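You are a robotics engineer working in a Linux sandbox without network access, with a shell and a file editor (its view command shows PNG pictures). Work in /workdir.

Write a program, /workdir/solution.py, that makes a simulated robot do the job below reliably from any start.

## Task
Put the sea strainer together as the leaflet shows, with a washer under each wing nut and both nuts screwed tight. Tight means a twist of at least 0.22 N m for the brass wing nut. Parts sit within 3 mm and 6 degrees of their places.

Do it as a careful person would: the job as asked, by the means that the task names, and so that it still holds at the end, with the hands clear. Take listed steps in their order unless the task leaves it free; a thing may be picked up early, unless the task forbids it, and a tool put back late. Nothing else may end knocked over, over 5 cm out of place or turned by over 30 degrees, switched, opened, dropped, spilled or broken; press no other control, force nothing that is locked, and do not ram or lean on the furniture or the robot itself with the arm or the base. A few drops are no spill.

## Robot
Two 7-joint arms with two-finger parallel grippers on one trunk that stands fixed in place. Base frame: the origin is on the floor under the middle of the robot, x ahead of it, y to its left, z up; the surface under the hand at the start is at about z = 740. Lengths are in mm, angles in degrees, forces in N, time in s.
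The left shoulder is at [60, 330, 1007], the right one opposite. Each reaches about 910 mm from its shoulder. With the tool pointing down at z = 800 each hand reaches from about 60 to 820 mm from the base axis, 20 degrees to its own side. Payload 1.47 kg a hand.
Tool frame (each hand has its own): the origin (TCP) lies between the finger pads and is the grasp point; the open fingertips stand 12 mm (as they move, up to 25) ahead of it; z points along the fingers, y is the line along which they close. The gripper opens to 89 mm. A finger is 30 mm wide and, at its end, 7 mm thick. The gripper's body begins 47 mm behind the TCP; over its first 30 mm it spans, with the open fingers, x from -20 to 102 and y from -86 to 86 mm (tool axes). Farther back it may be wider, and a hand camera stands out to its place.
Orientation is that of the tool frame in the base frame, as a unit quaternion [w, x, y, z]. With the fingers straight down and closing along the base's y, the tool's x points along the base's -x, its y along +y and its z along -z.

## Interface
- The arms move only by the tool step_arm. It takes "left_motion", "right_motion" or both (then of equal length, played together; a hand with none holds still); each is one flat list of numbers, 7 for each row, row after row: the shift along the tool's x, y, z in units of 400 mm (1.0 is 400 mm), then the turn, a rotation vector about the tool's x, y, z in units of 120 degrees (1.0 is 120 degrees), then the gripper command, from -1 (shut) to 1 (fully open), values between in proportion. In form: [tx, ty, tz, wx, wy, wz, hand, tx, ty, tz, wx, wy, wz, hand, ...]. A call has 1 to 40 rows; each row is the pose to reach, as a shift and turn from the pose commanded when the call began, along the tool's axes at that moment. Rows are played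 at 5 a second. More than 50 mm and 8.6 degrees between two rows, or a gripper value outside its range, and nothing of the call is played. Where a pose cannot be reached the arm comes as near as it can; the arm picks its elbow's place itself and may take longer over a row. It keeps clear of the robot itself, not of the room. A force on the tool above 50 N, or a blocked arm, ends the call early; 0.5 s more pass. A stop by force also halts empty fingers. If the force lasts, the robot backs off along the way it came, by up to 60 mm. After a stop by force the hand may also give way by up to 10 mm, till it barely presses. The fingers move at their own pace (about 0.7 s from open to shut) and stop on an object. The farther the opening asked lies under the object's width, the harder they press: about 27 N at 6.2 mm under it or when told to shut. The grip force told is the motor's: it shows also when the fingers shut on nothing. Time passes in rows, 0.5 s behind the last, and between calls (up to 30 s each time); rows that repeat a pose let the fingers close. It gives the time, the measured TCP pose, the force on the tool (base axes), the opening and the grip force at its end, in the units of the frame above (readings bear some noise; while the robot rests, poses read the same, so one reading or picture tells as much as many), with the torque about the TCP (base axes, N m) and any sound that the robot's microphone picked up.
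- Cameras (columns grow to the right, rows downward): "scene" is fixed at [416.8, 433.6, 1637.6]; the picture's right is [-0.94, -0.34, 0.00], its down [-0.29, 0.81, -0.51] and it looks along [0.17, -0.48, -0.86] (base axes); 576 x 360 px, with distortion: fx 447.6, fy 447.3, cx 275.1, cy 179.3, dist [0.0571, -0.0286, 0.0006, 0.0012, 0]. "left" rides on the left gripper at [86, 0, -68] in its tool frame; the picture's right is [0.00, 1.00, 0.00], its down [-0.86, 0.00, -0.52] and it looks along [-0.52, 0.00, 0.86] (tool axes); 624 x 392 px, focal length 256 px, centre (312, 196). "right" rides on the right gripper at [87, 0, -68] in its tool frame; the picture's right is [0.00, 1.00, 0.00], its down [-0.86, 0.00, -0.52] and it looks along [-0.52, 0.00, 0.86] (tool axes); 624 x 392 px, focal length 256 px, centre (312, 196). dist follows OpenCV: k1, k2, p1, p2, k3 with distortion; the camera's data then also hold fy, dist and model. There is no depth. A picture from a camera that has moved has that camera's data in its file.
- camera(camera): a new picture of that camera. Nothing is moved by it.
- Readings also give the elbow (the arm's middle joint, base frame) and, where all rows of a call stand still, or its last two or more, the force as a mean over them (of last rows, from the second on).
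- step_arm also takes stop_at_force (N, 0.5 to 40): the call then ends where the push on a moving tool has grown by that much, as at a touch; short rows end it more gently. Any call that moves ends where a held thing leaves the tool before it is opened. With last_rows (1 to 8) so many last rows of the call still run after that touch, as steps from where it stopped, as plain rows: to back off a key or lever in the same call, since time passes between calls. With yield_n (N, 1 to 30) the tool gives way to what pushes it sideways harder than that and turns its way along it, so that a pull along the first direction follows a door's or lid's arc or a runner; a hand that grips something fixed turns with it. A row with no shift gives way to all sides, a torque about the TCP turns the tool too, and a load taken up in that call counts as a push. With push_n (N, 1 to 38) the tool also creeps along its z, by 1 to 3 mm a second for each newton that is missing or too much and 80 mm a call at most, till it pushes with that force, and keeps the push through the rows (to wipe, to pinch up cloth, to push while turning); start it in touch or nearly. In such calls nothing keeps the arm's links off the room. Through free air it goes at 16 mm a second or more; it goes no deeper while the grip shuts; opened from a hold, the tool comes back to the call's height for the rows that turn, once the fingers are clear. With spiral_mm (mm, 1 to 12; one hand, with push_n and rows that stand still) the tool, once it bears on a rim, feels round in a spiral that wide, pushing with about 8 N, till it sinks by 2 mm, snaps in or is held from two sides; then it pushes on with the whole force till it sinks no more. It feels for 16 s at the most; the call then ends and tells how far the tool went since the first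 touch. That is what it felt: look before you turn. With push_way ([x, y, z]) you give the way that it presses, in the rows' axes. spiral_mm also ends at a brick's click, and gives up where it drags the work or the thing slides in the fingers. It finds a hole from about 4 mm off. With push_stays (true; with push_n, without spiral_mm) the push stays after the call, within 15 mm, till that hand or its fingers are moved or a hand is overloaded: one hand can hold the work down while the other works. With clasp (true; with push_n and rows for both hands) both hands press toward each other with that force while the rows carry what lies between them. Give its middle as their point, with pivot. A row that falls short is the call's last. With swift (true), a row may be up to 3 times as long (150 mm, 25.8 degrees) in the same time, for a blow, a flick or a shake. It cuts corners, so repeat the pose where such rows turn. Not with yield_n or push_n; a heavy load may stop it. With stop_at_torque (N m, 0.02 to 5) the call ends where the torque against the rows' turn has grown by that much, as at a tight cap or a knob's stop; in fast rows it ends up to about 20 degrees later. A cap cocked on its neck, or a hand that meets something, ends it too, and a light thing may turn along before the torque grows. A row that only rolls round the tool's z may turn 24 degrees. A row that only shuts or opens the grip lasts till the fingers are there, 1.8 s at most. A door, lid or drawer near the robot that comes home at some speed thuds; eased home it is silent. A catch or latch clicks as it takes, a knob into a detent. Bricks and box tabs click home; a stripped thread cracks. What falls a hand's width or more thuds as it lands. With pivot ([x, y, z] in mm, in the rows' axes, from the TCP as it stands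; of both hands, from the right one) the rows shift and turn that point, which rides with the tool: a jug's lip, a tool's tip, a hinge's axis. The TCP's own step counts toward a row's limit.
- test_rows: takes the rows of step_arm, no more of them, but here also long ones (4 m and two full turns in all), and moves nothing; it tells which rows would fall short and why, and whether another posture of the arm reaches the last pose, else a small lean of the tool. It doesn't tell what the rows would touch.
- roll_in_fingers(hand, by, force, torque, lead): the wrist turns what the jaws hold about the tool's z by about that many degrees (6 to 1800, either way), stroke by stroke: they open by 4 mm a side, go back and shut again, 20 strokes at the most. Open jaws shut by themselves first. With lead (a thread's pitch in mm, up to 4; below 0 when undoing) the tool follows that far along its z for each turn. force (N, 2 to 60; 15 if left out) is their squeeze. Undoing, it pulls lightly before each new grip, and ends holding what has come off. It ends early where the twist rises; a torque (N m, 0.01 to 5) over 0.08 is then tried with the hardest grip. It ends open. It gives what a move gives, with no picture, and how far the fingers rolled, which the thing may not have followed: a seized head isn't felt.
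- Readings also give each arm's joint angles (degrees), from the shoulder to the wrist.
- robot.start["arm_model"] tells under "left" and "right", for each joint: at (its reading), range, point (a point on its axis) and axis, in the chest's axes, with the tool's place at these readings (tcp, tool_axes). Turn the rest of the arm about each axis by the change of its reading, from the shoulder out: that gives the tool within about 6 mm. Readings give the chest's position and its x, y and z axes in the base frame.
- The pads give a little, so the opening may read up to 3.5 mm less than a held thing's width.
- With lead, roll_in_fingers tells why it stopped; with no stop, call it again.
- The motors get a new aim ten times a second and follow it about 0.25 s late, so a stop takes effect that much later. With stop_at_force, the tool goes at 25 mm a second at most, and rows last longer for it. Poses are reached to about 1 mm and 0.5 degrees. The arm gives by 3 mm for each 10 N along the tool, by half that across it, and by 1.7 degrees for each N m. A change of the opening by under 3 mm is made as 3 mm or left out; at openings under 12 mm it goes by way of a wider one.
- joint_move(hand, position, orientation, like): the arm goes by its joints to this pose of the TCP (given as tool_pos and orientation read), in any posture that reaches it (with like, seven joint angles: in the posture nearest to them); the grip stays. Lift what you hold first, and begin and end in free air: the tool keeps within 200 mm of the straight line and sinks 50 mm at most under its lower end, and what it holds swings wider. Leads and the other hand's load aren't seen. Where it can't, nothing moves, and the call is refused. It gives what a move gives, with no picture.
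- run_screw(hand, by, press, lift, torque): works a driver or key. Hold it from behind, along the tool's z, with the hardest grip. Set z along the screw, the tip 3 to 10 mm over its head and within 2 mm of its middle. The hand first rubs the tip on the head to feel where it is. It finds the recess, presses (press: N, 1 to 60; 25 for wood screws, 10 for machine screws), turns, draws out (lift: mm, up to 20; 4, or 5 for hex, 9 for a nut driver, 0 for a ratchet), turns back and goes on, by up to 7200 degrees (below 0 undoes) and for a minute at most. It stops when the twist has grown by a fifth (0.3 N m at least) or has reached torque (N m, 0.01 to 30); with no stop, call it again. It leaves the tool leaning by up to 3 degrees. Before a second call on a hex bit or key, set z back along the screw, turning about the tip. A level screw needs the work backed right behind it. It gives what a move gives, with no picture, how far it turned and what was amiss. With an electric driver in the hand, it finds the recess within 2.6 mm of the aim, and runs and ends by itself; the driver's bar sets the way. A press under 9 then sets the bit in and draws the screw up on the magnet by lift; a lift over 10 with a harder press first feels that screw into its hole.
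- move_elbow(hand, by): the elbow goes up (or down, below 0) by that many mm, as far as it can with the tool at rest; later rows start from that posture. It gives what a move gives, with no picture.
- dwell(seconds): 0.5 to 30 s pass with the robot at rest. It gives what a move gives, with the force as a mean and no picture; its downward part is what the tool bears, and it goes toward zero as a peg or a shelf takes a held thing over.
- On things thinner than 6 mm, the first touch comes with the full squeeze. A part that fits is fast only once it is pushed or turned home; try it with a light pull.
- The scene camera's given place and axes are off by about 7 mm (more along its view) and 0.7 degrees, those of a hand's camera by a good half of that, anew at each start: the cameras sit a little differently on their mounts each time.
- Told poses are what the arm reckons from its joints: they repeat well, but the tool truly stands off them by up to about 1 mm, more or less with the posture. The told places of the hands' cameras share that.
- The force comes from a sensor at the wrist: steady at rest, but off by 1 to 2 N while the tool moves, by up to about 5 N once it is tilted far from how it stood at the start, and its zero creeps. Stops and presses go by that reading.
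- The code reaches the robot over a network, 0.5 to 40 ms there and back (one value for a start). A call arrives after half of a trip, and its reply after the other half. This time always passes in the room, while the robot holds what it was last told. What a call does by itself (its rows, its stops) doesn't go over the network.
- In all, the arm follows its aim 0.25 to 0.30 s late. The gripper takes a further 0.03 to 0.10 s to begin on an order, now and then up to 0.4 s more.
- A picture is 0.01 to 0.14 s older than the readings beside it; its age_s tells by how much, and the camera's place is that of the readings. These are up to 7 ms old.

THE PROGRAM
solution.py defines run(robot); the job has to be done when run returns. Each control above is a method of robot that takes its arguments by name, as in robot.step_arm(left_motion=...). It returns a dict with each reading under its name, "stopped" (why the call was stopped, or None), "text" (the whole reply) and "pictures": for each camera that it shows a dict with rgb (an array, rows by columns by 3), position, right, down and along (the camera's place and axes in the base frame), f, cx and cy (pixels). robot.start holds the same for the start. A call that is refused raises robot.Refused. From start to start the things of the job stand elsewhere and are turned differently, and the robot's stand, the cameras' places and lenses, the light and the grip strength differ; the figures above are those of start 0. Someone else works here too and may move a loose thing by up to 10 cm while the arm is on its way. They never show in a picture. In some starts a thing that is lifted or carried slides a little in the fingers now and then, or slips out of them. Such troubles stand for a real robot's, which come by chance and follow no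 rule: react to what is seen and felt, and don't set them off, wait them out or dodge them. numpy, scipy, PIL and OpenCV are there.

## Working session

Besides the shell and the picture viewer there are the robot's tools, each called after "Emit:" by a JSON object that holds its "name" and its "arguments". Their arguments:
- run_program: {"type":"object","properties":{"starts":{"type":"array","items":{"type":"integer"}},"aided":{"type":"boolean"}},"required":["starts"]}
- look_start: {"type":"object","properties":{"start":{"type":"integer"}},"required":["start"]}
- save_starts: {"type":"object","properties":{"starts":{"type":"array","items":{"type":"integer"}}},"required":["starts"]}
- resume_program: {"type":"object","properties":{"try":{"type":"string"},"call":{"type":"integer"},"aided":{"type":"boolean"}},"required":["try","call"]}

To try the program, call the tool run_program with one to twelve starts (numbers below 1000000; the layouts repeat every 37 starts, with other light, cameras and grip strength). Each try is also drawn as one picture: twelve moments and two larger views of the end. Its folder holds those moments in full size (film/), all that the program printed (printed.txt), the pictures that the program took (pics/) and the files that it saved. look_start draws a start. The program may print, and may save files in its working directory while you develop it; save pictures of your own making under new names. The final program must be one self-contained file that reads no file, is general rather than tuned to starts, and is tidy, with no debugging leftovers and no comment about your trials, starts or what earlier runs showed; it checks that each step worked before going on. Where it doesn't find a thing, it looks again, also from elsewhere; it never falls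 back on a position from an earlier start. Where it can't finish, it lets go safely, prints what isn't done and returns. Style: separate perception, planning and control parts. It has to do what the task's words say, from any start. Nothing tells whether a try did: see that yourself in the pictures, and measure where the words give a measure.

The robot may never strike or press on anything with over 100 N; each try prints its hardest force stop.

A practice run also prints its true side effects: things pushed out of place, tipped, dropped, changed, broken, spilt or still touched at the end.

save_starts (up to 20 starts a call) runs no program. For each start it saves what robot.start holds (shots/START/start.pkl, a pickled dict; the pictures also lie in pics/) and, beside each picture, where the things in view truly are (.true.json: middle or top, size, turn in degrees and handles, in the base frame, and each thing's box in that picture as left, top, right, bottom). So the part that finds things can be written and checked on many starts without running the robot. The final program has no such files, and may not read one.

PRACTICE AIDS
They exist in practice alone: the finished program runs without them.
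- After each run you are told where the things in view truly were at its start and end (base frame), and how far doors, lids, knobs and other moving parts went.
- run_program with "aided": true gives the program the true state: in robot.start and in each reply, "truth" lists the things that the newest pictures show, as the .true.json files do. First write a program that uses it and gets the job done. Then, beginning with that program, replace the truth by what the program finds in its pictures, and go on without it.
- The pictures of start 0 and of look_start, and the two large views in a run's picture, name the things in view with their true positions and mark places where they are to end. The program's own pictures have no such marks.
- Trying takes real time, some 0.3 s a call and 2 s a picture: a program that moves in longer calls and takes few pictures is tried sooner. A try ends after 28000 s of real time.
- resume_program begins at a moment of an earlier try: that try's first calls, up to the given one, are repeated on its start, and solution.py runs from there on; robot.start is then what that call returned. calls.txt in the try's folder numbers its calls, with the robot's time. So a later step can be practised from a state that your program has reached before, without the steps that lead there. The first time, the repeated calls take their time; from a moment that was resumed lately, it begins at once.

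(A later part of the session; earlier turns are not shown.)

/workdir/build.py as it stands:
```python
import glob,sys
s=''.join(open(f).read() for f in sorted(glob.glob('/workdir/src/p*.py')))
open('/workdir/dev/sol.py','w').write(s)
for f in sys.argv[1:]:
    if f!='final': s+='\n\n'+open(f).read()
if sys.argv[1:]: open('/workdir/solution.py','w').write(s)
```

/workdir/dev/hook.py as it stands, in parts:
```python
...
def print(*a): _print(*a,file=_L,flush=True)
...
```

View /workdir/runs/046_start326/film.png

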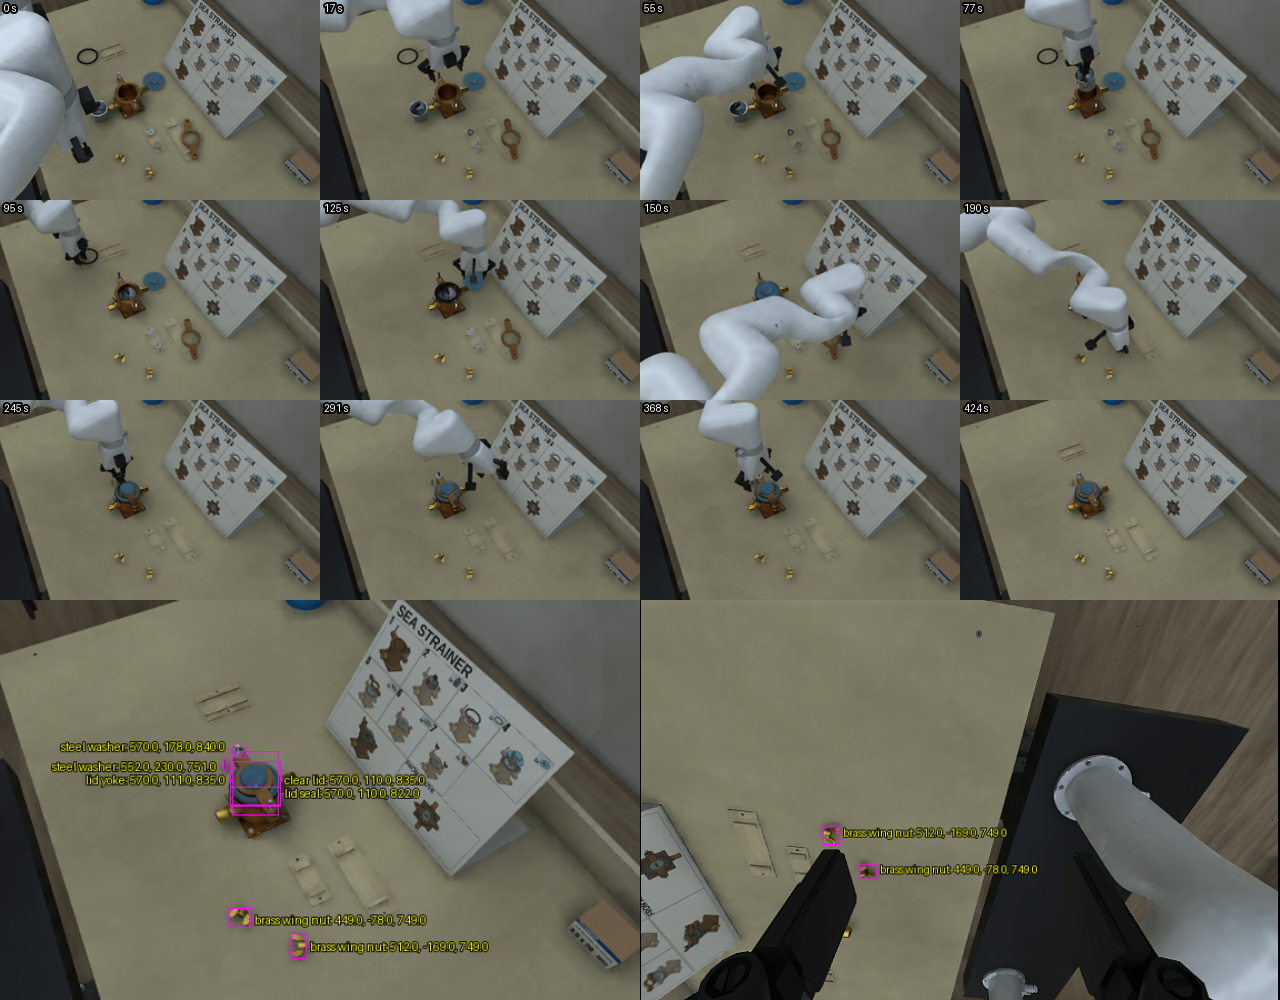

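```bash
cd /workdir; cat dev/hook.py; cat dev/tiny.sh; cat dev/show.py; ls runs/046_start326/pics | grep png | tr '\n' ' '
```

```text
# ---- development hook (not part of the final program) ----
import pickle as _pk, time as _time, traceback as _tb, os as _os, copy as _copy
np.set_printoptions(precision=1, suppress=True, linewidth=200)
_KIND={'strainer basket':'basket','lid seal':'seal','clear lid':'lid','lid yoke':'yoke','steel washer':'washer','brass wing nut':'nut'}
class _S: limit=1000; n=0; calls=0; truth=[]; job=None; t0=_time.time(); views=[]
_J=open('joints.txt','w')
_L=open('log.txt','w')
_print=print
def print(*a): _print(*a,file=_L,flush=True)
def _p(*a): print(f'[{_S.calls}]',*a)
def _f(T): return f"{T[:3,3]} hd{float(heading_of(T)):.0f} ln{float(lean_of(T)):.0f}"
def _terr(kind,P):
    T=[t for t in _S.truth if _KIND.get(t['name'])==kind]
    m=apply(P,SHAPES[kind].middle);s=f'{m} tl{tilt(P):.0f}'
    if not T: return s
    t=min(T,key=lambda t:norm(m-t['centre']))
    yaw=bearing(P[:3,0])+(90 if kind in('yoke','basket') else 0)
    return s+f" | err{m-t['centre']} tl{t['tilt']}"+(f" dyaw{wrap(yaw-t['yaw'],180):.1f}" if kind in('yoke','basket','nut') else '')
class _Robot:
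    def __init__(s,r): s._r=r; s.start=r.start; s.Refused=r.Refused
    def __getattr__(s,name):
        f=getattr(s._r,name)
        def g(**k):
            if _S.calls>_S.limit: raise RuntimeError('dev limit')
            r=f(**k);_S.calls+=1
            if name=='camera': _S.truth=r.get('truth') or []
            else:
                x=[l for l in r['text'].split('\n') if l.startswith(('heard','the right tool went','the left tool went')) or 'fall short' in l]
                if r.get('stopped') and 'asked' not in r['stopped']: x.append('STOP '+r['stopped'])
                for h in HANDS:
                    if h+'_motion' in k and name=='step_arm': _J.write(repr((_S.calls,h,r[h+'_tool_pos'],r[h+'_orientation'],r[h+'_joint angles'],r[h+'_elbow']))+'\n');_J.flush()
                if x: _p('   ',' / '.join(x)[:260])
            return r
        return g
def _wrap(cls,name,after=None,before=None):
    f=getattr(cls,name)
    def g(s,*a,**k):
        if before: before(s,*a,**k)
        r=f(s,*a,**k)
        if after: after(r,s,*a,**k)
        return r
    setattr(cls,name,g)
def _flush():
    for v,d in _S.views:
        d['models']=_S.job.world.models() if _S.job else []; d['corr']=v.camera.correction; d['cal']=v.camera.calibrated; d['tint']=v.camera.table_colour
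        _pk.dump(d,open(f"w{v.n:03d}.pkl",'wb'))
    _S.views=[]
_view=Arm.view
def _v(s,picture=None):
    _flush()
    pic=picture or s.robot.camera(camera=s.hand)['pictures'][s.hand]
    v=_view(s,pic);v.n=_S.n;_S.n+=1
    _S.views.append((v,dict(pic=pic,hand=s.hand,tool=s.tool,gap=s.gap,truth=_S.truth,before=_S.job.world.models() if _S.job else [],load=s.load and (s.load.part.kind,s.load.grip),call=_S.calls)));return v
Arm.view=_v
def _snap(job,tag):
    _flush();_p('==',tag,'clock',max(a.readings['clock'] for a in job.arms.values()),'real %.0f'%(_time.time()-_S.t0),'cpu %.0f'%_time.process_time())
def _surv(r,s):
    w=s.world;_p('body',w.body[:3,3],'%.2f'%bearing(w.body[:3,0]),[(c.correction[:3,3],rotation_vector(c.correction).round(2).tolist()) for c in w.cameras.values()])
    _S.truth=list({(t['name'],tuple(t.get('centre',[0]))):t for t in s.arms['left'].robot.start.get('truth',[])}.values())
    for p in w.parts: _p('  ',p.kind,'MISSING' if p.pose is None else '%.2f '%p.score+_terr(p.kind,p.pose))
    np.savez_compressed('ground.npz',h=w.ground.height,s=w.ground.smooth,v=w.ground.viewed)
_wrap(Job,'survey',_surv)
_wrap(Ground,'add_leaflet',lambda r,s,f:_p('leaflet',f[:2,3],'%.1f'%bearing(f[:3,0])))
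_wrap(Job,'install',before=lambda s,*a:_snap(s,f'install {a}'))
_wrap(Job,'screw',before=lambda s,*a:_snap(s,f'screw {a}'))
_wrap(Job,'take',before=lambda s,p:_p('take',f'v{_S.n-1}',p.hand,_f(p.tool),'seats' if p.seats else 'DETOUR','w%.0f e%.0f'%(p.pinch.width,norm(p.entry[:3,3]-p.tool[:3,3])),'c%.0f'%p.cost,'sc%.2f'%p.part.score,_terr(p.part.kind,p.part.pose)))
_wrap(World,'in_hand',lambda r,s,part,v,grip:_p('  held',f'v{v.n}','%.2f/%.1f'%(r.score,r.seen),'slid',(inverse(v.tool)@r.pose)[:3,3]-grip[:3,3],rotation_vector(inverse(v.tool)@r.pose@inverse(grip)),_terr(part.kind,r.pose)))
_wrap(World,'on_seat',lambda r,s,part,v,g:_p('  on_seat',f'v{v.n}','%.2f/%.1f'%(r[0].score,r[0].seen),r[1][:3,3],_terr(part.kind,r[0].pose)))
_wrap(Job,'insert',lambda r,s,arm,tool:_p('  insert',r,_f(tool),'off',arm.tool[:3,3]-tool[:3,3],'F',arm.force,'gap',arm.gap))
_wrap(Job,'let_go',before=lambda s,arm,*a:_p('  let_go',_f(arm.tool),'gap',arm.gap,'F',arm.force))
_wrap(Job,'stroke',lambda r,s,arm,nut,t:r and _p('  stroke stop','roll %.0f'%arm.roll))
_wrap(Arm,'wind_up',lambda r,s,a:r or _p('  wind_up FAILED'),lambda s,a:setattr(_S,'r0',s.roll))
_wrap(Arm,'untwist',lambda r,s,t:_p('  untwist',s.hand,_S.j,'->',s.joints),lambda s,t:setattr(_S,'j',s.joints))
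_wrap(Job,'tighten',before=lambda s,*a:_snap(s,f'tighten {a}'))
_co=Job.close_on
def _close(s,p): _co(s,p);_p('  closed',s.gap,s.squeeze,'z',s.tool[2,3],'F',s.force)
Job.close_on=staticmethod(_close)
_wrap(Job,'nudge_seal',before=lambda s,a,o:_p('  nudge',o[:3,3]))
_wrap(Arm,'press',lambda r,s,*a,**k:_p('  pressed',s.tool[:3,3],s.force))
_wu=Arm.wind_up
def _wind(s,*a):
    _S.wl=[]
    try: return _wu(s,*a)
    finally: _p('   wind from %.0f'%_S.r0,' '.join(_S.wl[-8:]));_S.wl=None
Arm.wind_up=_wind;_S.wl=None
_wrap(Arm,'play',lambda r,s,*a,**k:_S.wl is not None and _S.wl.append('%.0f:%.2f/%.1f/%.0f/F%.0f'%(s.roll,s.twist,s.gap,s.squeeze,norm(s.force))))
_wrap(Job,'study',before=lambda s,p:_p('  study',p.kind))
_wrap(Part,'forget',before=lambda s:_p('  lost',s.kind,f'v{_S.n-1}',s.last_place))
_run=run
def run(robot):
    init=Job.__init__
    def i2(s,r): init(s,r);_S.job=s
    Job.__init__=i2
    try: _run(_Robot(robot))
    except Exception: print(_tb.format_exc())
    _snap(_S.job,'end')
_wrap(Job,'hover',lambda r,s,p,h:_S.verbose and _p('  hover',r,h,p.hand,_f(p.tool),'w%.0f c%.0f'%(p.pinch.width,p.cost)));_S.verbose=True
def _ff(r,s,part,views,near):
    _p('  fallen',part.kind,[v.n for v in views],'NONE' if part.pose is None else '%.2f '%part.score+_terr(part.kind,part.pose))
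_wrap(World,'find_askew',_ff)
def _tr(f):
    def g(s):
        try: return f(s)
        except (Unfinished,Setback): raise
        except Exception: print(_tb.format_exc());raise
    return g
_r1=run
def run(robot):
    Job.assemble=_tr(Job.assemble);Job.withdraw=_tr(Job.withdraw);_r1(robot)
    import resource;_p('== end rss',resource.getrusage(0).ru_maxrss//1024)
_wrap(Job,'wipe',lambda r,s,arm,tool,way,*a:_p('  wipe',r,arm.hand,_f(tool),way))
#!/bin/bash
# tiny.sh RUNDIRS : only the events
for d in "$@"; do echo "#### $d"; awk '/== (screw|tighten)/{s=1} /== install/{s=0} !(s&&/left the tool/)' /workdir/runs/$d/log.txt | grep -E 'Trying|Stopped|Not done|put together|STOP|heard|lost|DROP|LANDED|fallen|MISSING|study|nudge|FAILED|insert False|== end|== install|Error|fall short|File' | grep -v 'it sank and bears' | sed 's/; the commanded pose is now the measured one//; s/ real [0-9]* cpu [0-9]*//; s/  */ /g; s/== install (.\([a-z]*\).*/<\1>/' | cut -c1-${W:-170} | awk '/>$/{printf "%s ",$0;next}1'; done
# show.py run cols scale n... ; suffix r = raw, z = zoom on the middle
from ut import *
run,cols,sc=sys.argv[1],int(sys.argv[2]),float(sys.argv[3]);ims=[]
for a in sys.argv[4:]:
    n=int(a.rstrip('rzb'));v=loadview(run,n);M=[] if 'r' in a else v.d['before' if 'b' in a else 'models']
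    if 'z' in a:
        im=draw(v,M,2*sc);h,w=im.shape[:2];im=im[int(h*.27):,w//4:][:int(392*sc),:int(624*sc)].copy();cv2.putText(im,a,(4,16),0,.55,(255,0,255),2)
    else: im=draw(v,M,sc,f"{a} {v.d['hand']} c{v.d['call']}")[:int(392*sc),:int(624*sc)]
    ims.append(im)
sheet(ims,cols)
000_left.png 000_right.png 000_scene.png 007_left.png 011_left.png 014_left.png 020_left.png 027_right.png 031_right.png 035_right.png 038_right.png 045_left.png 048_left.png 054_left.png 058_left.png 067_left.png 070_left.png 073_left.png 080_left.png 083_left.png 091_left.png 097_left.png 100_left.png 103_left.png 109_left.png 113_left.png 121_left.png 127_right.png 130_right.png 136_right.png 139_right.png 147_right.png 154_left.png 157_left.png 163_left.png 166_left.png 178_left.png 181_left.png 187_left.png 190_left.png 192_left.png 201_left.png 204_left.png 208_left.png 212_left.png 215_left.png 218_left.png 221_left.png 226_left.png 229_left.png 232_left.png 235_left.png 239_left.png 245_right.png 248_right.png 252_right.png 255_right.png 258_right.png 261_right.png 266_left.png 269_left.png 273_left.png 276_left.png 279_left.png 282_left.png 287_right.png 290_right.png 294_right.png 299_right.png 305_left.png 308_left.png 315_left.png 318_left.png 321_left.png 324_left.png 327_left.png 333_right.png 336_right.png 339_right.png 342_right.png 345_right.png 348_right.png 354_left.png 357_left.png 360_left.png 363_left.png 366_left.png 369_left.png 
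```

```bash
cd /workdir; cat > dev/mont.py <<'E'
import sys,glob,cv2,numpy as np
run,cols,sc=sys.argv[1],int(sys.argv[2]),float(sys.argv[3]);t=[]
for n in sys.argv[4:]:
    p=glob.glob(f'/workdir/runs/{run}/pics/{int(n):03d}_[lr]*.png')[0]
    im=cv2.resize(cv2.imread(p),None,fx=sc,fy=sc,interpolation=cv2.INTER_AREA);cv2.putText(im,p.split('/')[-1],(4,16),0,.5,(0,255,255),1);t.append(im)
while len(t)%cols:t.append(t[0]*0)
cv2.imwrite('/workdir/v/m.png',np.vstack([np.hstack(t[i:i+cols]) for i in range(0,len(t),cols)]))
E
python dev/mont.py 046_start326 3 0.85 178 181 187 190 192 201 204 208 212 215 218 221; sed -n 160,215p runs/046_start326/calls.txt | tr '\n' ';'
```

```text
160 232.4 s step_arm;161 232.4 s camera;162 232.5 s test_rows;163 236.4 s step_arm;164 236.5 s camera;165 237.5 s step_arm;166 237.5 s camera;167 238.4 s step_arm;168 239.8 s step_arm;169 241.2 s step_arm;170 245.1 s step_arm;171 246.3 s step_arm;172 247.2 s step_arm;173 248.6 s step_arm;174 248.6 s camera;175 248.7 s test_rows;176 249.7 s step_arm;177 249.7 s camera;178 249.8 s test_rows;179 254.4 s step_arm;180 256.7 s step_arm;181 256.8 s camera;182 256.8 s test_rows;183 260.4 s step_arm;184 260.4 s camera;185 260.8 s test_rows;186 264.6 s step_arm;187 264.6 s camera;188 265.1 s test_rows;189 267.0 s step_arm;190 267.0 s camera;191 267.1 s test_rows;192 269.7 s step_arm;193 269.7 s camera;194 270.1 s test_rows;195 274.7 s step_arm;196 277.8 s step_arm;197 277.9 s camera;198 277.9 s test_rows;199 280.9 s step_arm;200 280.9 s camera;201 282.8 s test_rows;202 286.2 s step_arm;203 286.2 s camera;204 286.3 s test_rows;205 288.1 s step_arm;206 288.1 s camera;207 288.5 s test_rows;208 291.2 s step_arm;209 291.3 s camera;210 291.4 s test_rows;211 295.5 s step_arm;212 295.5 s test_rows;213 300.1 s step_arm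;214 303.3 s step_arm;215 303.3 s camera;
```

View /workdir/v/m.png

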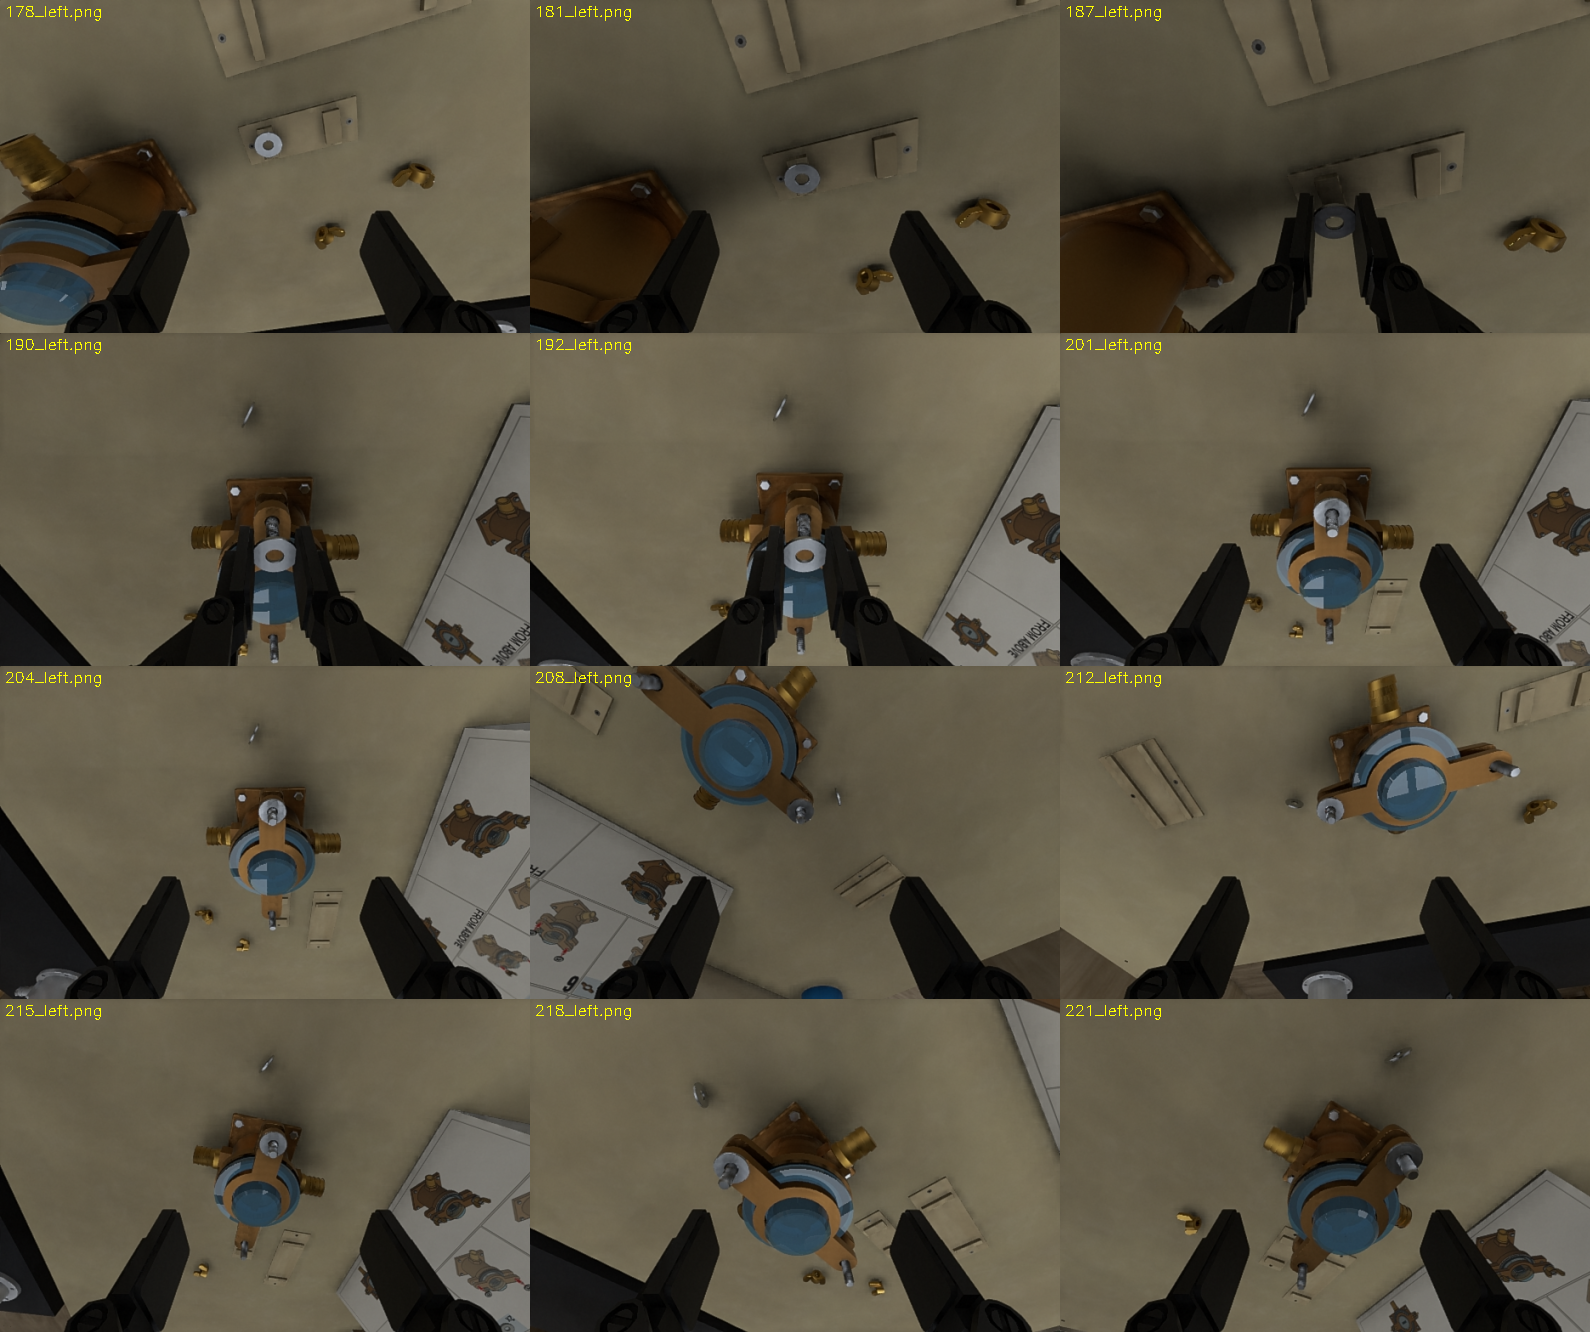

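```bash
cd /workdir; python dev/mont.py 046_start326 3 0.85 147 154 157 163 166 178; sed -n 122,160p runs/046_start326/calls.txt | tr '\n' ';'; cat runs/046_start326/pics/166_left.json;  cat runs/046_start326/pics/163_left.json; cp solution.py /workdir/final_043.py; python build.py dev/hook.py
```

```text
122 171.3 s step_arm;123 172.3 s step_arm;124 173.2 s step_arm;125 173.3 s camera;126 173.6 s test_rows;127 177.9 s step_arm;128 180.3 s joint_move;129 180.4 s test_rows;130 184.2 s step_arm;131 184.2 s camera;132 185.1 s test_rows;133 186.1 s step_arm;134 186.1 s camera;135 188.1 s step_arm;136 190.2 s step_arm;137 191.4 s step_arm;138 192.8 s step_arm;139 192.8 s camera;140 192.9 s test_rows;141 196.2 s step_arm;142 196.3 s camera;143 197.1 s step_arm;144 198.5 s step_arm;145 200.1 s step_arm;146 217.2 s step_arm;147 218.4 s step_arm;148 220.4 s step_arm;149 220.5 s test_rows;150 223.1 s step_arm;151 223.2 s test_rows;152 223.9 s step_arm;153 223.9 s camera;154 224.5 s test_rows;155 225.5 s step_arm;156 225.5 s camera;157 227.9 s step_arm;158 229.8 s step_arm;159 231.0 s step_arm;160 232.4 s step_arm;{"position": [570.4, 88.9, 951.0], "right": [-0.9998, -0.0069, -0.0194], "down": [-0.0167, 0.8229, 0.568], "along": [0.012, 0.5682, -0.8229], "f": 256.1, "cx": 312.0, "cy": 196.0, "age_s": 0.016}{"position": [494.6, -92.0, 849.5], "right": [0.0068, 0.9992, -0.0401], "down": [0.832, 0.0166, 0.5545], "along": [0.5547, -0.0371, -0.8312], "f": 256.1, "cx": 312.0, "cy": 196.0, "age_s": 0.037}
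```

View /workdir/v/m.png

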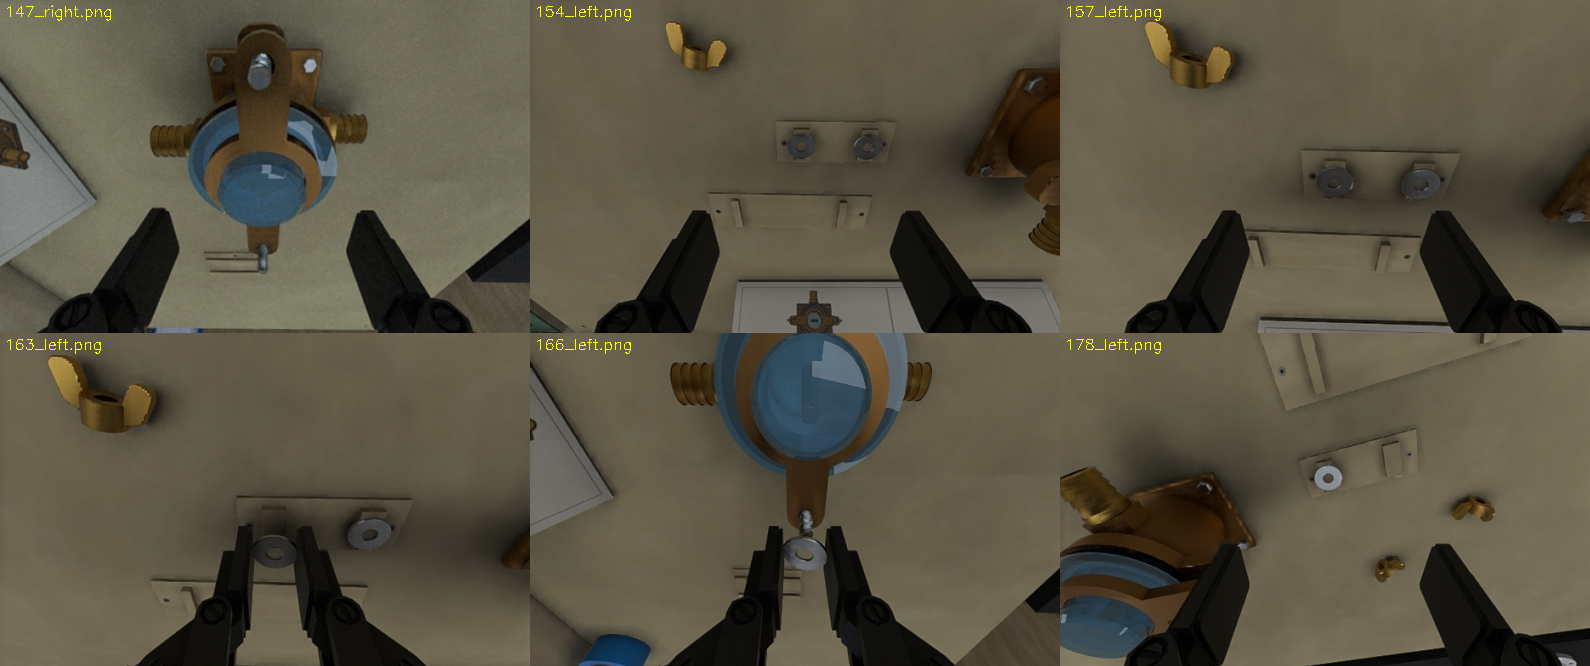

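Emit:
{"name": "run_program", "arguments": {"starts": [326], "aided": true}}

```text
start 326: the program ran to its end; ended at 704 s after 530 calls; force stops 0; side effects: none; picture: runs/047_start326/film.png
truly, at the start (base frame, mm): strainer basket middle [453.0, 113.0, 783.0], turned -161.0 degrees; lid seal middle [515.0, 418.0, 742.0], turned -59.0 degrees; clear lid middle [705.0, 155.0, 758.0], turned 177.0 degrees; lid yoke middle [701.0, -129.0, 750.0], turned -112.0 degrees; steel washer middle [585.0, -42.0, 749.0], turned -90.0 degrees; steel washer middle [585.0, -98.0, 749.0], turned -90.0 degrees; brass wing nut middle [449.0, -78.0, 749.0], turned -56.0 degrees; brass wing nut middle [512.0, -169.0, 749.0], turned -110.0 degrees
truly, at the end (base frame, mm): lid seal middle [570.0, 111.0, 822.0], turned -90.0 degrees; clear lid middle [570.0, 110.0, 835.0], turned 164.0 degrees; lid yoke middle [570.0, 110.0, 835.0], turned -90.0 degrees; steel washer middle [571.0, 42.0, 840.0], turned 11.0 degrees; steel washer middle [570.0, 178.0, 840.0], turned -1.0 degrees; brass wing nut middle [570.0, 178.0, 852.0], turned -26.0 degrees; brass wing nut middle [570.0, 42.0, 852.0], turned -17.0 degrees
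```

```bash
cd /workdir; cat > solution.py <<'E'
def run(robot):
    print(robot.start["text"][:900])
    r = robot.camera(camera="left")
    print([t for t in r.get("truth", []) if "washer" in t["name"]])
E
grep -n "washer" -A12 runs/047_start326/log.txt | sed -n 1,60p | cut -c1-220
```

```text
10:[32]    washer 0.92 [585.6 -42.9 746.3] tl0 | err[ 0.6 -0.9 -2.7] tl0
11:[32]    washer 0.88 [585.9 -97.  749.5] tl1 | err[0.9 1.  0.5] tl0
12-[32] == install ('basket',) clock 35.3 real 35 cpu 17
13-[36]   hover True 105.0 left [453.4 113.5 834.2] hd-161 ln0 w8 c8
14-[39]   hover True 52.0 left [453.3 113.7 834.2] hd-160 ln0 w8 c0
15-[40] take v11 left [453.6 113.8 834.2] hd-161 ln0 seats w8 e0 c0 sc0.79 [453.4 113.7 782.8] tl0 | err[ 0.4  0.7 -0.2] tl0 dyaw0.5
16-[43]   closed 8.0 28.2 z 833.7 F [-0.1  0.3  0. ]
17-[45]   held v12 0.82/0.7 slid [ 0.8 -0.   0.8] [-0.1  1.3  0. ] [453.4 114.3 838. ] tl1 | err[ 0.4  1.3 -1. ] tl0 dyaw-0.3
18-[49]   held v13 0.83/0.7 slid [ 0.6 -0.1  0. ] [0.  0.3 0. ] [569.7 111.2 910. ] tl0 | err[ 0.7  1.2 -1. ] tl1 dyaw-0.1
19-[52]   insert True [570.8 111.8 848.5] hd-90 ln2 off [-0.2  0.1  0.3] F [0.  0.1 0.6] gap 8.0
20-[52]   let_go [570.6 111.9 848.8] hd-90 ln2 gap 8.0 F [0.  0.1 0.6]
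21-[56]   on_seat v14 0.90/0.8 [-0.1 -0.2  0.1] [570.4 110.8 796.9] tl0 | err[ 0.4  1.8 -0.1] tl0 dyaw0.6
22-[56] == install ('seal',) clock 86.5 real 63 cpu 20
23-[58]   hover True 105.0 left [480.4 398.4 765.2] hd-60 ln0 w10 c0
--
53:[125] == install ('washer', 1) clock 169.6 real 120 cpu 24
54-[128]   untwist right [ 19.  -49.  -25.1 134.  -18.8  92.4 133.8] -> [-23.4 -43.1   0.5 135.9   0.5  87.1 109.4]
55-[130]   hover True 105.0 left [584.6 -96.9 769.7] hd-0 ln3 w24 c9
56-[133]   hover True 52.0 left [584.6 -96.6 769.5] hd0 ln2 w24 c2
57-[134] take v32 left [585.2 -96.3 769.4] hd0 ln2 seats w24 e0 c2 sc0.91 [585.3 -97.  748.8] tl2 | err[ 0.3  1.  -0.2] tl0
58-[137]   closed 24.0 27.8 z 769.0 F [0.6 0.1 0.3]
59-[139]   held v33 0.90/0.9 slid [-0.6  0.5  0.2] [-1.3  2.1 -0.1] [585.7 -96.8 765.2] tl2 | err[ 1.7  1.2 -0.8] tl3
60-[142]   held v34 0.93/0.9 slid [-1.1  0.1  0.1] [-0.2  0.5  0. ] [570.9 180.1 868. ] tl1 | err[-0.1  2.1 -1. ] tl4
61-[146]     the left tool went since the first touch: [-0.7, 0.9, -0.8] / STOP stopped in row 5 (left hand): it sank and bears again, or is held from two sides; the commanded pose is now the measured one
62-[146]   pressed [569.3 177.7 864.2] [ 0.3 -0.3  1.5]
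63-[146]   insert True [570.4 176.2 867.8] hd90 ln3 off [-1.1  1.5 -3.6] F [ 0.3 -0.3  1.5] gap 24.0
64-[146]   let_go [569.3 177.7 864.2] hd89 ln3 gap 24.0 F [ 0.3 -0.3  1.5]
65-[150]   on_seat v35 0.95/0.8 [-0.3  0.4 -0.8] [569.9 179.9 839.5] tl3 | err[-0.1  1.9 -0.5] tl0
66:[150] == install ('washer', -1) clock 207.7 real 153 cpu 26
67-[152]   hover True 105.0 left [586.6 -40.8 769.3] hd165 ln2 w24 c18
68-[155]   hover True 52.0 left [585.4 -40.4 769.4] hd165 ln2 w24 c16
69-[158]   hover True 52.0 left [585.3 -40.5 769.4] hd180 ln2 w24 c26
70-[159] take v38 left [584.9 -40.3 769.3] hd180 ln3 seats w24 e0 c25 sc0.92 [585.6 -41.  748.7] tl3 | err[ 0.6  1.  -0.3] tl0
71-[162]   closed 24.0 27.2 z 770.1 F [0.5 0.  0.3]
72-[164]   held v39 0.96/0.9 slid [-0.8 -0.5  0.3] [ 0.9 -2.   1.6] [585.4 -40.4 763.5] tl1 | err[ 0.4  0.6 -0.5] tl1
73-[167]   held v40 0.88/0.9 slid [-0.7  0.2  0. ] [1.4 0.4 1.3] [571.1  42.6 868.4] tl2 | err[ 0.1 -0.4 -2.6] tl9
74-[170]   insert True [569.6  44.  869. ] hd-87 ln3 off [-0.1 -1.3  0. ] F [ 2.6 -2.4  1.4] gap 23.5
75-[170]   let_go [569.5  42.7 869. ] hd-87 ln3 gap 23.5 F [ 2.6 -2.4  1.4]
76-[174]   on_seat v41 0.95/0.8 [ 0.4 -0.4 -0.2] [571.   42.7 839.8] tl2 | err[ 0.   0.7 -0.2] tl0
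77-[174] == install ('nut', 1) clock 232.7 real 174 cpu 28
78-[177]   hover True 105.0 left [447.4 -79.1 767.6] hd35 ln16 w39 c116
```

Emit:
{"name": "resume_program", "arguments": {"try": "046_start326", "call": 142, "aided": true}}

```text
start 326: the program ran to its end; ended at 196 s after 1 calls; force stops 0; side effects: strainer washer is still touched; picture: runs/048_start326/film.png
truly, at the start (base frame, mm): strainer basket middle [453.0, 113.0, 783.0], turned -161.0 degrees; lid seal middle [515.0, 418.0, 742.0], turned -59.0 degrees; clear lid middle [705.0, 155.0, 758.0], turned 177.0 degrees; lid yoke middle [701.0, -129.0, 750.0], turned -112.0 degrees; steel washer middle [585.0, -42.0, 749.0], turned -90.0 degrees; steel washer middle [585.0, -98.0, 749.0], turned -90.0 degrees; brass wing nut middle [449.0, -78.0, 749.0], turned -56.0 degrees; brass wing nut middle [512.0, -169.0, 749.0], turned -110.0 degrees
truly, at the end (base frame, mm): lid seal middle [569.0, 110.0, 822.0], turned -90.0 degrees; clear lid middle [570.0, 110.0, 835.0], turned 164.0 degrees; lid yoke middle [570.0, 111.0, 835.0], turned -90.0 degrees; steel washer middle [585.0, -42.0, 749.0], turned -90.0 degrees; steel washer middle [571.0, 179.0, 869.0], turned 3.0 degrees; brass wing nut middle [449.0, -78.0, 749.0], turned -56.0 degrees; brass wing nut middle [512.0, -169.0, 749.0], turned -110.0 degrees; strainer leaflet middle [895.0, 27.0, 873.0], turned -87.0 degrees
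taken
[{'name': 'steel washer', 'centre': [585.0, -42.0, 749.0], 'size': [24.0, 24.0, 2.0], 'yaw': -90.0, 'tilt': 0, 'foot_top_z': [748.0, 750.0]}, {'name': 'steel washer', 'centre': [571.0, 179.0, 869.0], 'size': [24.0, 24.0, 2.0], 'yaw': 3.0, 'tilt': 11, 'foot_top_z': [866.0, 873.0]}]
```

Emit:
{"name": "resume_program", "arguments": {"try": "046_start326", "call": 145, "aided": true}}

```text
start 326: the program ran to its end; ended at 200 s after 1 calls; force stops 0; side effects: strainer washer is still touched; picture: runs/049_start326/film.png
truly, at the start (base frame, mm): strainer basket middle [453.0, 113.0, 783.0], turned -161.0 degrees; lid seal middle [515.0, 418.0, 742.0], turned -59.0 degrees; clear lid middle [705.0, 155.0, 758.0], turned 177.0 degrees; lid yoke middle [701.0, -129.0, 750.0], turned -112.0 degrees; steel washer middle [585.0, -42.0, 749.0], turned -90.0 degrees; steel washer middle [585.0, -98.0, 749.0], turned -90.0 degrees; brass wing nut middle [449.0, -78.0, 749.0], turned -56.0 degrees; brass wing nut middle [512.0, -169.0, 749.0], turned -110.0 degrees
truly, at the end (base frame, mm): lid seal middle [569.0, 110.0, 822.0], turned -90.0 degrees; clear lid middle [570.0, 110.0, 835.0], turned 164.0 degrees; lid yoke middle [570.0, 111.0, 835.0], turned -90.0 degrees; steel washer middle [585.0, -42.0, 749.0], turned -90.0 degrees; steel washer middle [571.0, 175.0, 860.0], turned 4.0 degrees; brass wing nut middle [449.0, -78.0, 749.0], turned -56.0 degrees; brass wing nut middle [512.0, -169.0, 749.0], turned -110.0 degrees; strainer leaflet middle [895.0, 27.0, 873.0], turned -87.0 degrees
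clock: 200.1
left_tool_pos: [570.5, 174.8, 879.1]
left_orientation: [-0.039, 0.712, -0.701, -0.014]
left_force: [0.5, 0.3, 0.3]
left_torque: [-0.03, 0.07, 0.0]
left_finger_gap: 23.5
left_grip_force: 27.8
left_joint angles: [5.3, 17.6, 14.5, 110.2, -11.5, 52.7, -63.0]
left_elbow: [195.2, 303.9, 1270.9]
right_tool_pos: [300.1, -430.0, 1069.9]
right_orientation: [0.0, -0.402, 0.916, -0.001]
right_force: [0.2, 0.0, 0.0]
right_torque: [0.0, 0.05, -0.01]
right_finger_gap: 88.5
right_grip_force: 0.0
right_joint angles: [-23.5, -43.1, 0.6, 136.1, 0.3, 87.0, 109.5]
right_elbow: [-87.8, -265.1, 1256.9]
left joints allow a turn about the tool's z of: [120.0, -250.0]
chest position: [-0.2, 0.2, 1007.1]
chest axes: [[1.0, 0.0, 0.0], [0.0, 1.0, 0.0], [0.0, 0.0, 1.0]]
stopped in row 5 (left hand): the force on the tool changed by as much as was asked; the commanded pose now lies on the row's line, as f
[{'name': 'steel washer', 'centre': [585.0, -42.0, 749.0], 'size': [24.0, 24.0, 2.0], 'yaw': -90.0, 'tilt': 0, 'foot_top_z': [748.0, 750.0]}, {'name': 'steel washer', 'centre': [571.0, 175.0, 860.0], 'size': [24.0, 24.0, 2.0], 'yaw': 4.0, 'tilt': 12, 'foot_top_z': [855.0, 864.0]}]
```

Emit:
{"name": "resume_program", "arguments": {"try": "046_start326", "call": 146, "aided": true}}

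```text
start 326: the program ran to its end; ended at 217 s after 1 calls; force stops 0; side effects: strainer washer is still touched; picture: runs/050_start326/film.png
truly, at the start (base frame, mm): strainer basket middle [453.0, 113.0, 783.0], turned -161.0 degrees; lid seal middle [515.0, 418.0, 742.0], turned -59.0 degrees; clear lid middle [705.0, 155.0, 758.0], turned 177.0 degrees; lid yoke middle [701.0, -129.0, 750.0], turned -112.0 degrees; steel washer middle [585.0, -42.0, 749.0], turned -90.0 degrees; steel washer middle [585.0, -98.0, 749.0], turned -90.0 degrees; brass wing nut middle [449.0, -78.0, 749.0], turned -56.0 degrees; brass wing nut middle [512.0, -169.0, 749.0], turned -110.0 degrees
truly, at the end (base frame, mm): lid seal middle [569.0, 110.0, 822.0], turned -90.0 degrees; clear lid middle [570.0, 110.0, 835.0], turned 164.0 degrees; lid yoke middle [570.0, 111.0, 835.0], turned -90.0 degrees; steel washer middle [585.0, -42.0, 749.0], turned -90.0 degrees; steel washer middle [568.0, 154.0, 850.0], turned 81.0 degrees; brass wing nut middle [449.0, -78.0, 749.0], turned -56.0 degrees; brass wing nut middle [512.0, -169.0, 749.0], turned -110.0 degrees; strainer leaflet middle [895.0, 27.0, 873.0], turned -87.0 degrees
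clock: 217.2
left_tool_pos: [569.7, 175.5, 875.9]
left_orientation: [-0.038, 0.71, -0.703, -0.015]
left_force: [4.4, -3.1, 3.7]
left_mean force: [0.99, 0.47, 4.71]
left_torque: [-0.01, 0.17, 0.0]
left_finger_gap: 7.5
left_grip_force: 27.5
left_joint angles: [5.1, 17.8, 14.6, 110.6, -11.5, 52.3, -63.5]
left_elbow: [195.9, 305.1, 1270.2]
right_tool_pos: [300.2, -430.1, 1069.8]
right_orientation: [0.0, -0.402, 0.916, -0.001]
right_force: [0.2, 0.0, -0.1]
right_mean force: [0.19, 0.03, -0.09]
right_torque: [0.0, 0.05, -0.01]
right_finger_gap: 88.5
right_grip_force: 0.0
right_joint angles: [-23.5, -43.1, 0.6, 136.1, 0.3, 87.0, 109.5]
right_elbow: [-88.0, -264.9, 1257.0]
left joints allow a turn about the tool's z of: [140.0, -250.0]
the left tool went since the first touch: [-1.0, -0.1, -1.8]
chest position: [-0.2, 0.1, 1007.1]
chest axes: [[1.0, 0.0, 0.0], [0.0, 1.0, 0.0001], [0.0, -0.0001, 
[{'name': 'steel washer', 'centre': [585.0, -42.0, 749.0], 'size': [24.0, 24.0, 2.0], 'yaw': -90.0, 'tilt': 0, 'foot_top_z': [748.0, 750.0]}, {'name': 'steel washer', 'centre': [568.0, 154.0, 850.0], 'size': [24.0, 24.0, 2.0], 'yaw': 81.0, 'tilt': 81, 'foot_top_z': [834.0, 866.0]}]
```

Emit:
{"name": "resume_program", "arguments": {"try": "046_start326", "call": 147, "aided": true}}

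```text
start 326: the program ran to its end; ended at 218 s after 1 calls; force stops 0; side effects: strainer washer is still touched; picture: runs/051_start326/film.png
truly, at the start (base frame, mm): strainer basket middle [453.0, 113.0, 783.0], turned -161.0 degrees; lid seal middle [515.0, 418.0, 742.0], turned -59.0 degrees; clear lid middle [705.0, 155.0, 758.0], turned 177.0 degrees; lid yoke middle [701.0, -129.0, 750.0], turned -112.0 degrees; steel washer middle [585.0, -42.0, 749.0], turned -90.0 degrees; steel washer middle [585.0, -98.0, 749.0], turned -90.0 degrees; brass wing nut middle [449.0, -78.0, 749.0], turned -56.0 degrees; brass wing nut middle [512.0, -169.0, 749.0], turned -110.0 degrees
truly, at the end (base frame, mm): lid seal middle [569.0, 110.0, 822.0], turned -90.0 degrees; clear lid middle [570.0, 110.0, 835.0], turned 164.0 degrees; lid yoke middle [570.0, 111.0, 835.0], turned -90.0 degrees; steel washer middle [585.0, -42.0, 749.0], turned -90.0 degrees; steel washer middle [568.0, 154.0, 850.0], turned 81.0 degrees; brass wing nut middle [449.0, -78.0, 749.0], turned -56.0 degrees; brass wing nut middle [512.0, -169.0, 749.0], turned -110.0 degrees; strainer leaflet middle [895.0, 27.0, 873.0], turned -87.0 degrees
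clock: 218.4
left_tool_pos: [569.8, 175.6, 876.0]
left_orientation: [-0.035, 0.709, -0.705, -0.014]
left_force: [19.8, -8.7, -25.8]
left_torque: [-0.24, -0.21, -0.09]
left_finger_gap: 7.5
left_grip_force: 27.8
left_joint angles: [4.9, 17.7, 14.7, 110.6, -11.1, 52.5, -64.0]
left_elbow: [196.2, 304.9, 1270.9]
right_tool_pos: [301.1, -430.0, 1069.6]
right_orientation: [-0.001, -0.402, 0.916, 0.0]
right_force: [0.2, 0.0, -0.1]
right_torque: [-0.01, 0.05, -0.01]
right_finger_gap: 88.5
right_grip_force: 0.0
right_joint angles: [-23.5, -43.1, 0.6, 136.1, 0.3, 87.0, 109.5]
right_elbow: [-87.8, -265.1, 1256.9]
left joints allow a turn about the tool's z of: [140.0, -250.0]
chest position: [1.0, -0.1, 1007.0]
chest axes: [[1.0, 0.0, -0.001], [0.0, 1.0, 0.0001], [0.001, -0.0001, 1.0]]
[{'name': 'steel washer', 'centre': [585.0, -42.0, 749.0], 'size': [24.0, 24.0, 2.0], 'yaw': -90.0, 'tilt': 0, 'foot_top_z': [748.0, 750.0]}, {'name': 'steel washer', 'centre': [568.0, 154.0, 850.0], 'size': [24.0, 24.0, 2.0], 'yaw': 81.0, 'tilt': 81, 'foot_top_z': [834.0, 866.0]}]
```

Emit:
{"name": "resume_program", "arguments": {"try": "046_start326", "call": 148, "aided": true}}

```text
start 326: the program ran to its end; ended at 220 s after 1 calls; force stops 0; side effects: none; picture: runs/052_start326/film.png
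truly, at the start (base frame, mm): strainer basket middle [453.0, 113.0, 783.0], turned -161.0 degrees; lid seal middle [515.0, 418.0, 742.0], turned -59.0 degrees; clear lid middle [705.0, 155.0, 758.0], turned 177.0 degrees; lid yoke middle [701.0, -129.0, 750.0], turned -112.0 degrees; steel washer middle [585.0, -42.0, 749.0], turned -90.0 degrees; steel washer middle [585.0, -98.0, 749.0], turned -90.0 degrees; brass wing nut middle [449.0, -78.0, 749.0], turned -56.0 degrees; brass wing nut middle [512.0, -169.0, 749.0], turned -110.0 degrees
truly, at the end (base frame, mm): lid seal middle [569.0, 110.0, 822.0], turned -90.0 degrees; clear lid middle [570.0, 110.0, 835.0], turned 164.0 degrees; lid yoke middle [570.0, 111.0, 835.0], turned -90.0 degrees; steel washer middle [585.0, -42.0, 749.0], turned -90.0 degrees; steel washer middle [552.0, 231.0, 751.0], turned 60.0 degrees; brass wing nut middle [449.0, -78.0, 749.0], turned -56.0 degrees; brass wing nut middle [512.0, -169.0, 749.0], turned -110.0 degrees; strainer leaflet middle [895.0, 27.0, 873.0], turned -87.0 degrees
clock: 220.4
left_tool_pos: [569.9, 175.6, 876.0]
left_orientation: [-0.034, 0.708, -0.705, -0.014]
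left_force: [0.5, 0.2, 0.4]
left_mean force: [0.57, 0.04, 0.5]
left_torque: [-0.03, 0.07, 0.01]
left_finger_gap: 40.5
left_grip_force: 0.1
left_joint angles: [4.8, 17.9, 14.7, 110.4, -11.0, 52.5, -64.1]
left_elbow: [196.9, 305.1, 1270.2]
right_tool_pos: [300.1, -430.1, 1069.8]
right_orientation: [0.0, -0.402, 0.916, -0.001]
right_force: [0.1, 0.1, -0.2]
right_mean force: [0.06, 0.04, -0.22]
right_torque: [-0.01, 0.03, 0.0]
right_finger_gap: 88.5
right_grip_force: 0.0
right_joint angles: [-23.5, -43.1, 0.6, 136.1, 0.3, 87.0, 109.5]
right_elbow: [-88.0, -264.9, 1257.0]
left joints allow a turn about the tool's z of: [120.0, -250.0]
chest position: [-0.2, 0.2, 1007.1]
chest axes: [[1.0, 0.0, 0.0], [0.0, 1.0, 0.0], [0.0, 0.0, 1.0]]
[{'name': 'steel washer', 'centre': [585.0, -42.0, 749.0], 'size': [24.0, 24.0, 2.0], 'yaw': -90.0, 'tilt': 0, 'foot_top_z': [748.0, 750.0]}, {'name': 'steel washer', 'centre': [552.0, 231.0, 751.0], 'size': [24.0, 24.0, 2.0], 'yaw': 60.0, 'tilt': 90, 'foot_top_z': [736.0, 767.0]}]
```

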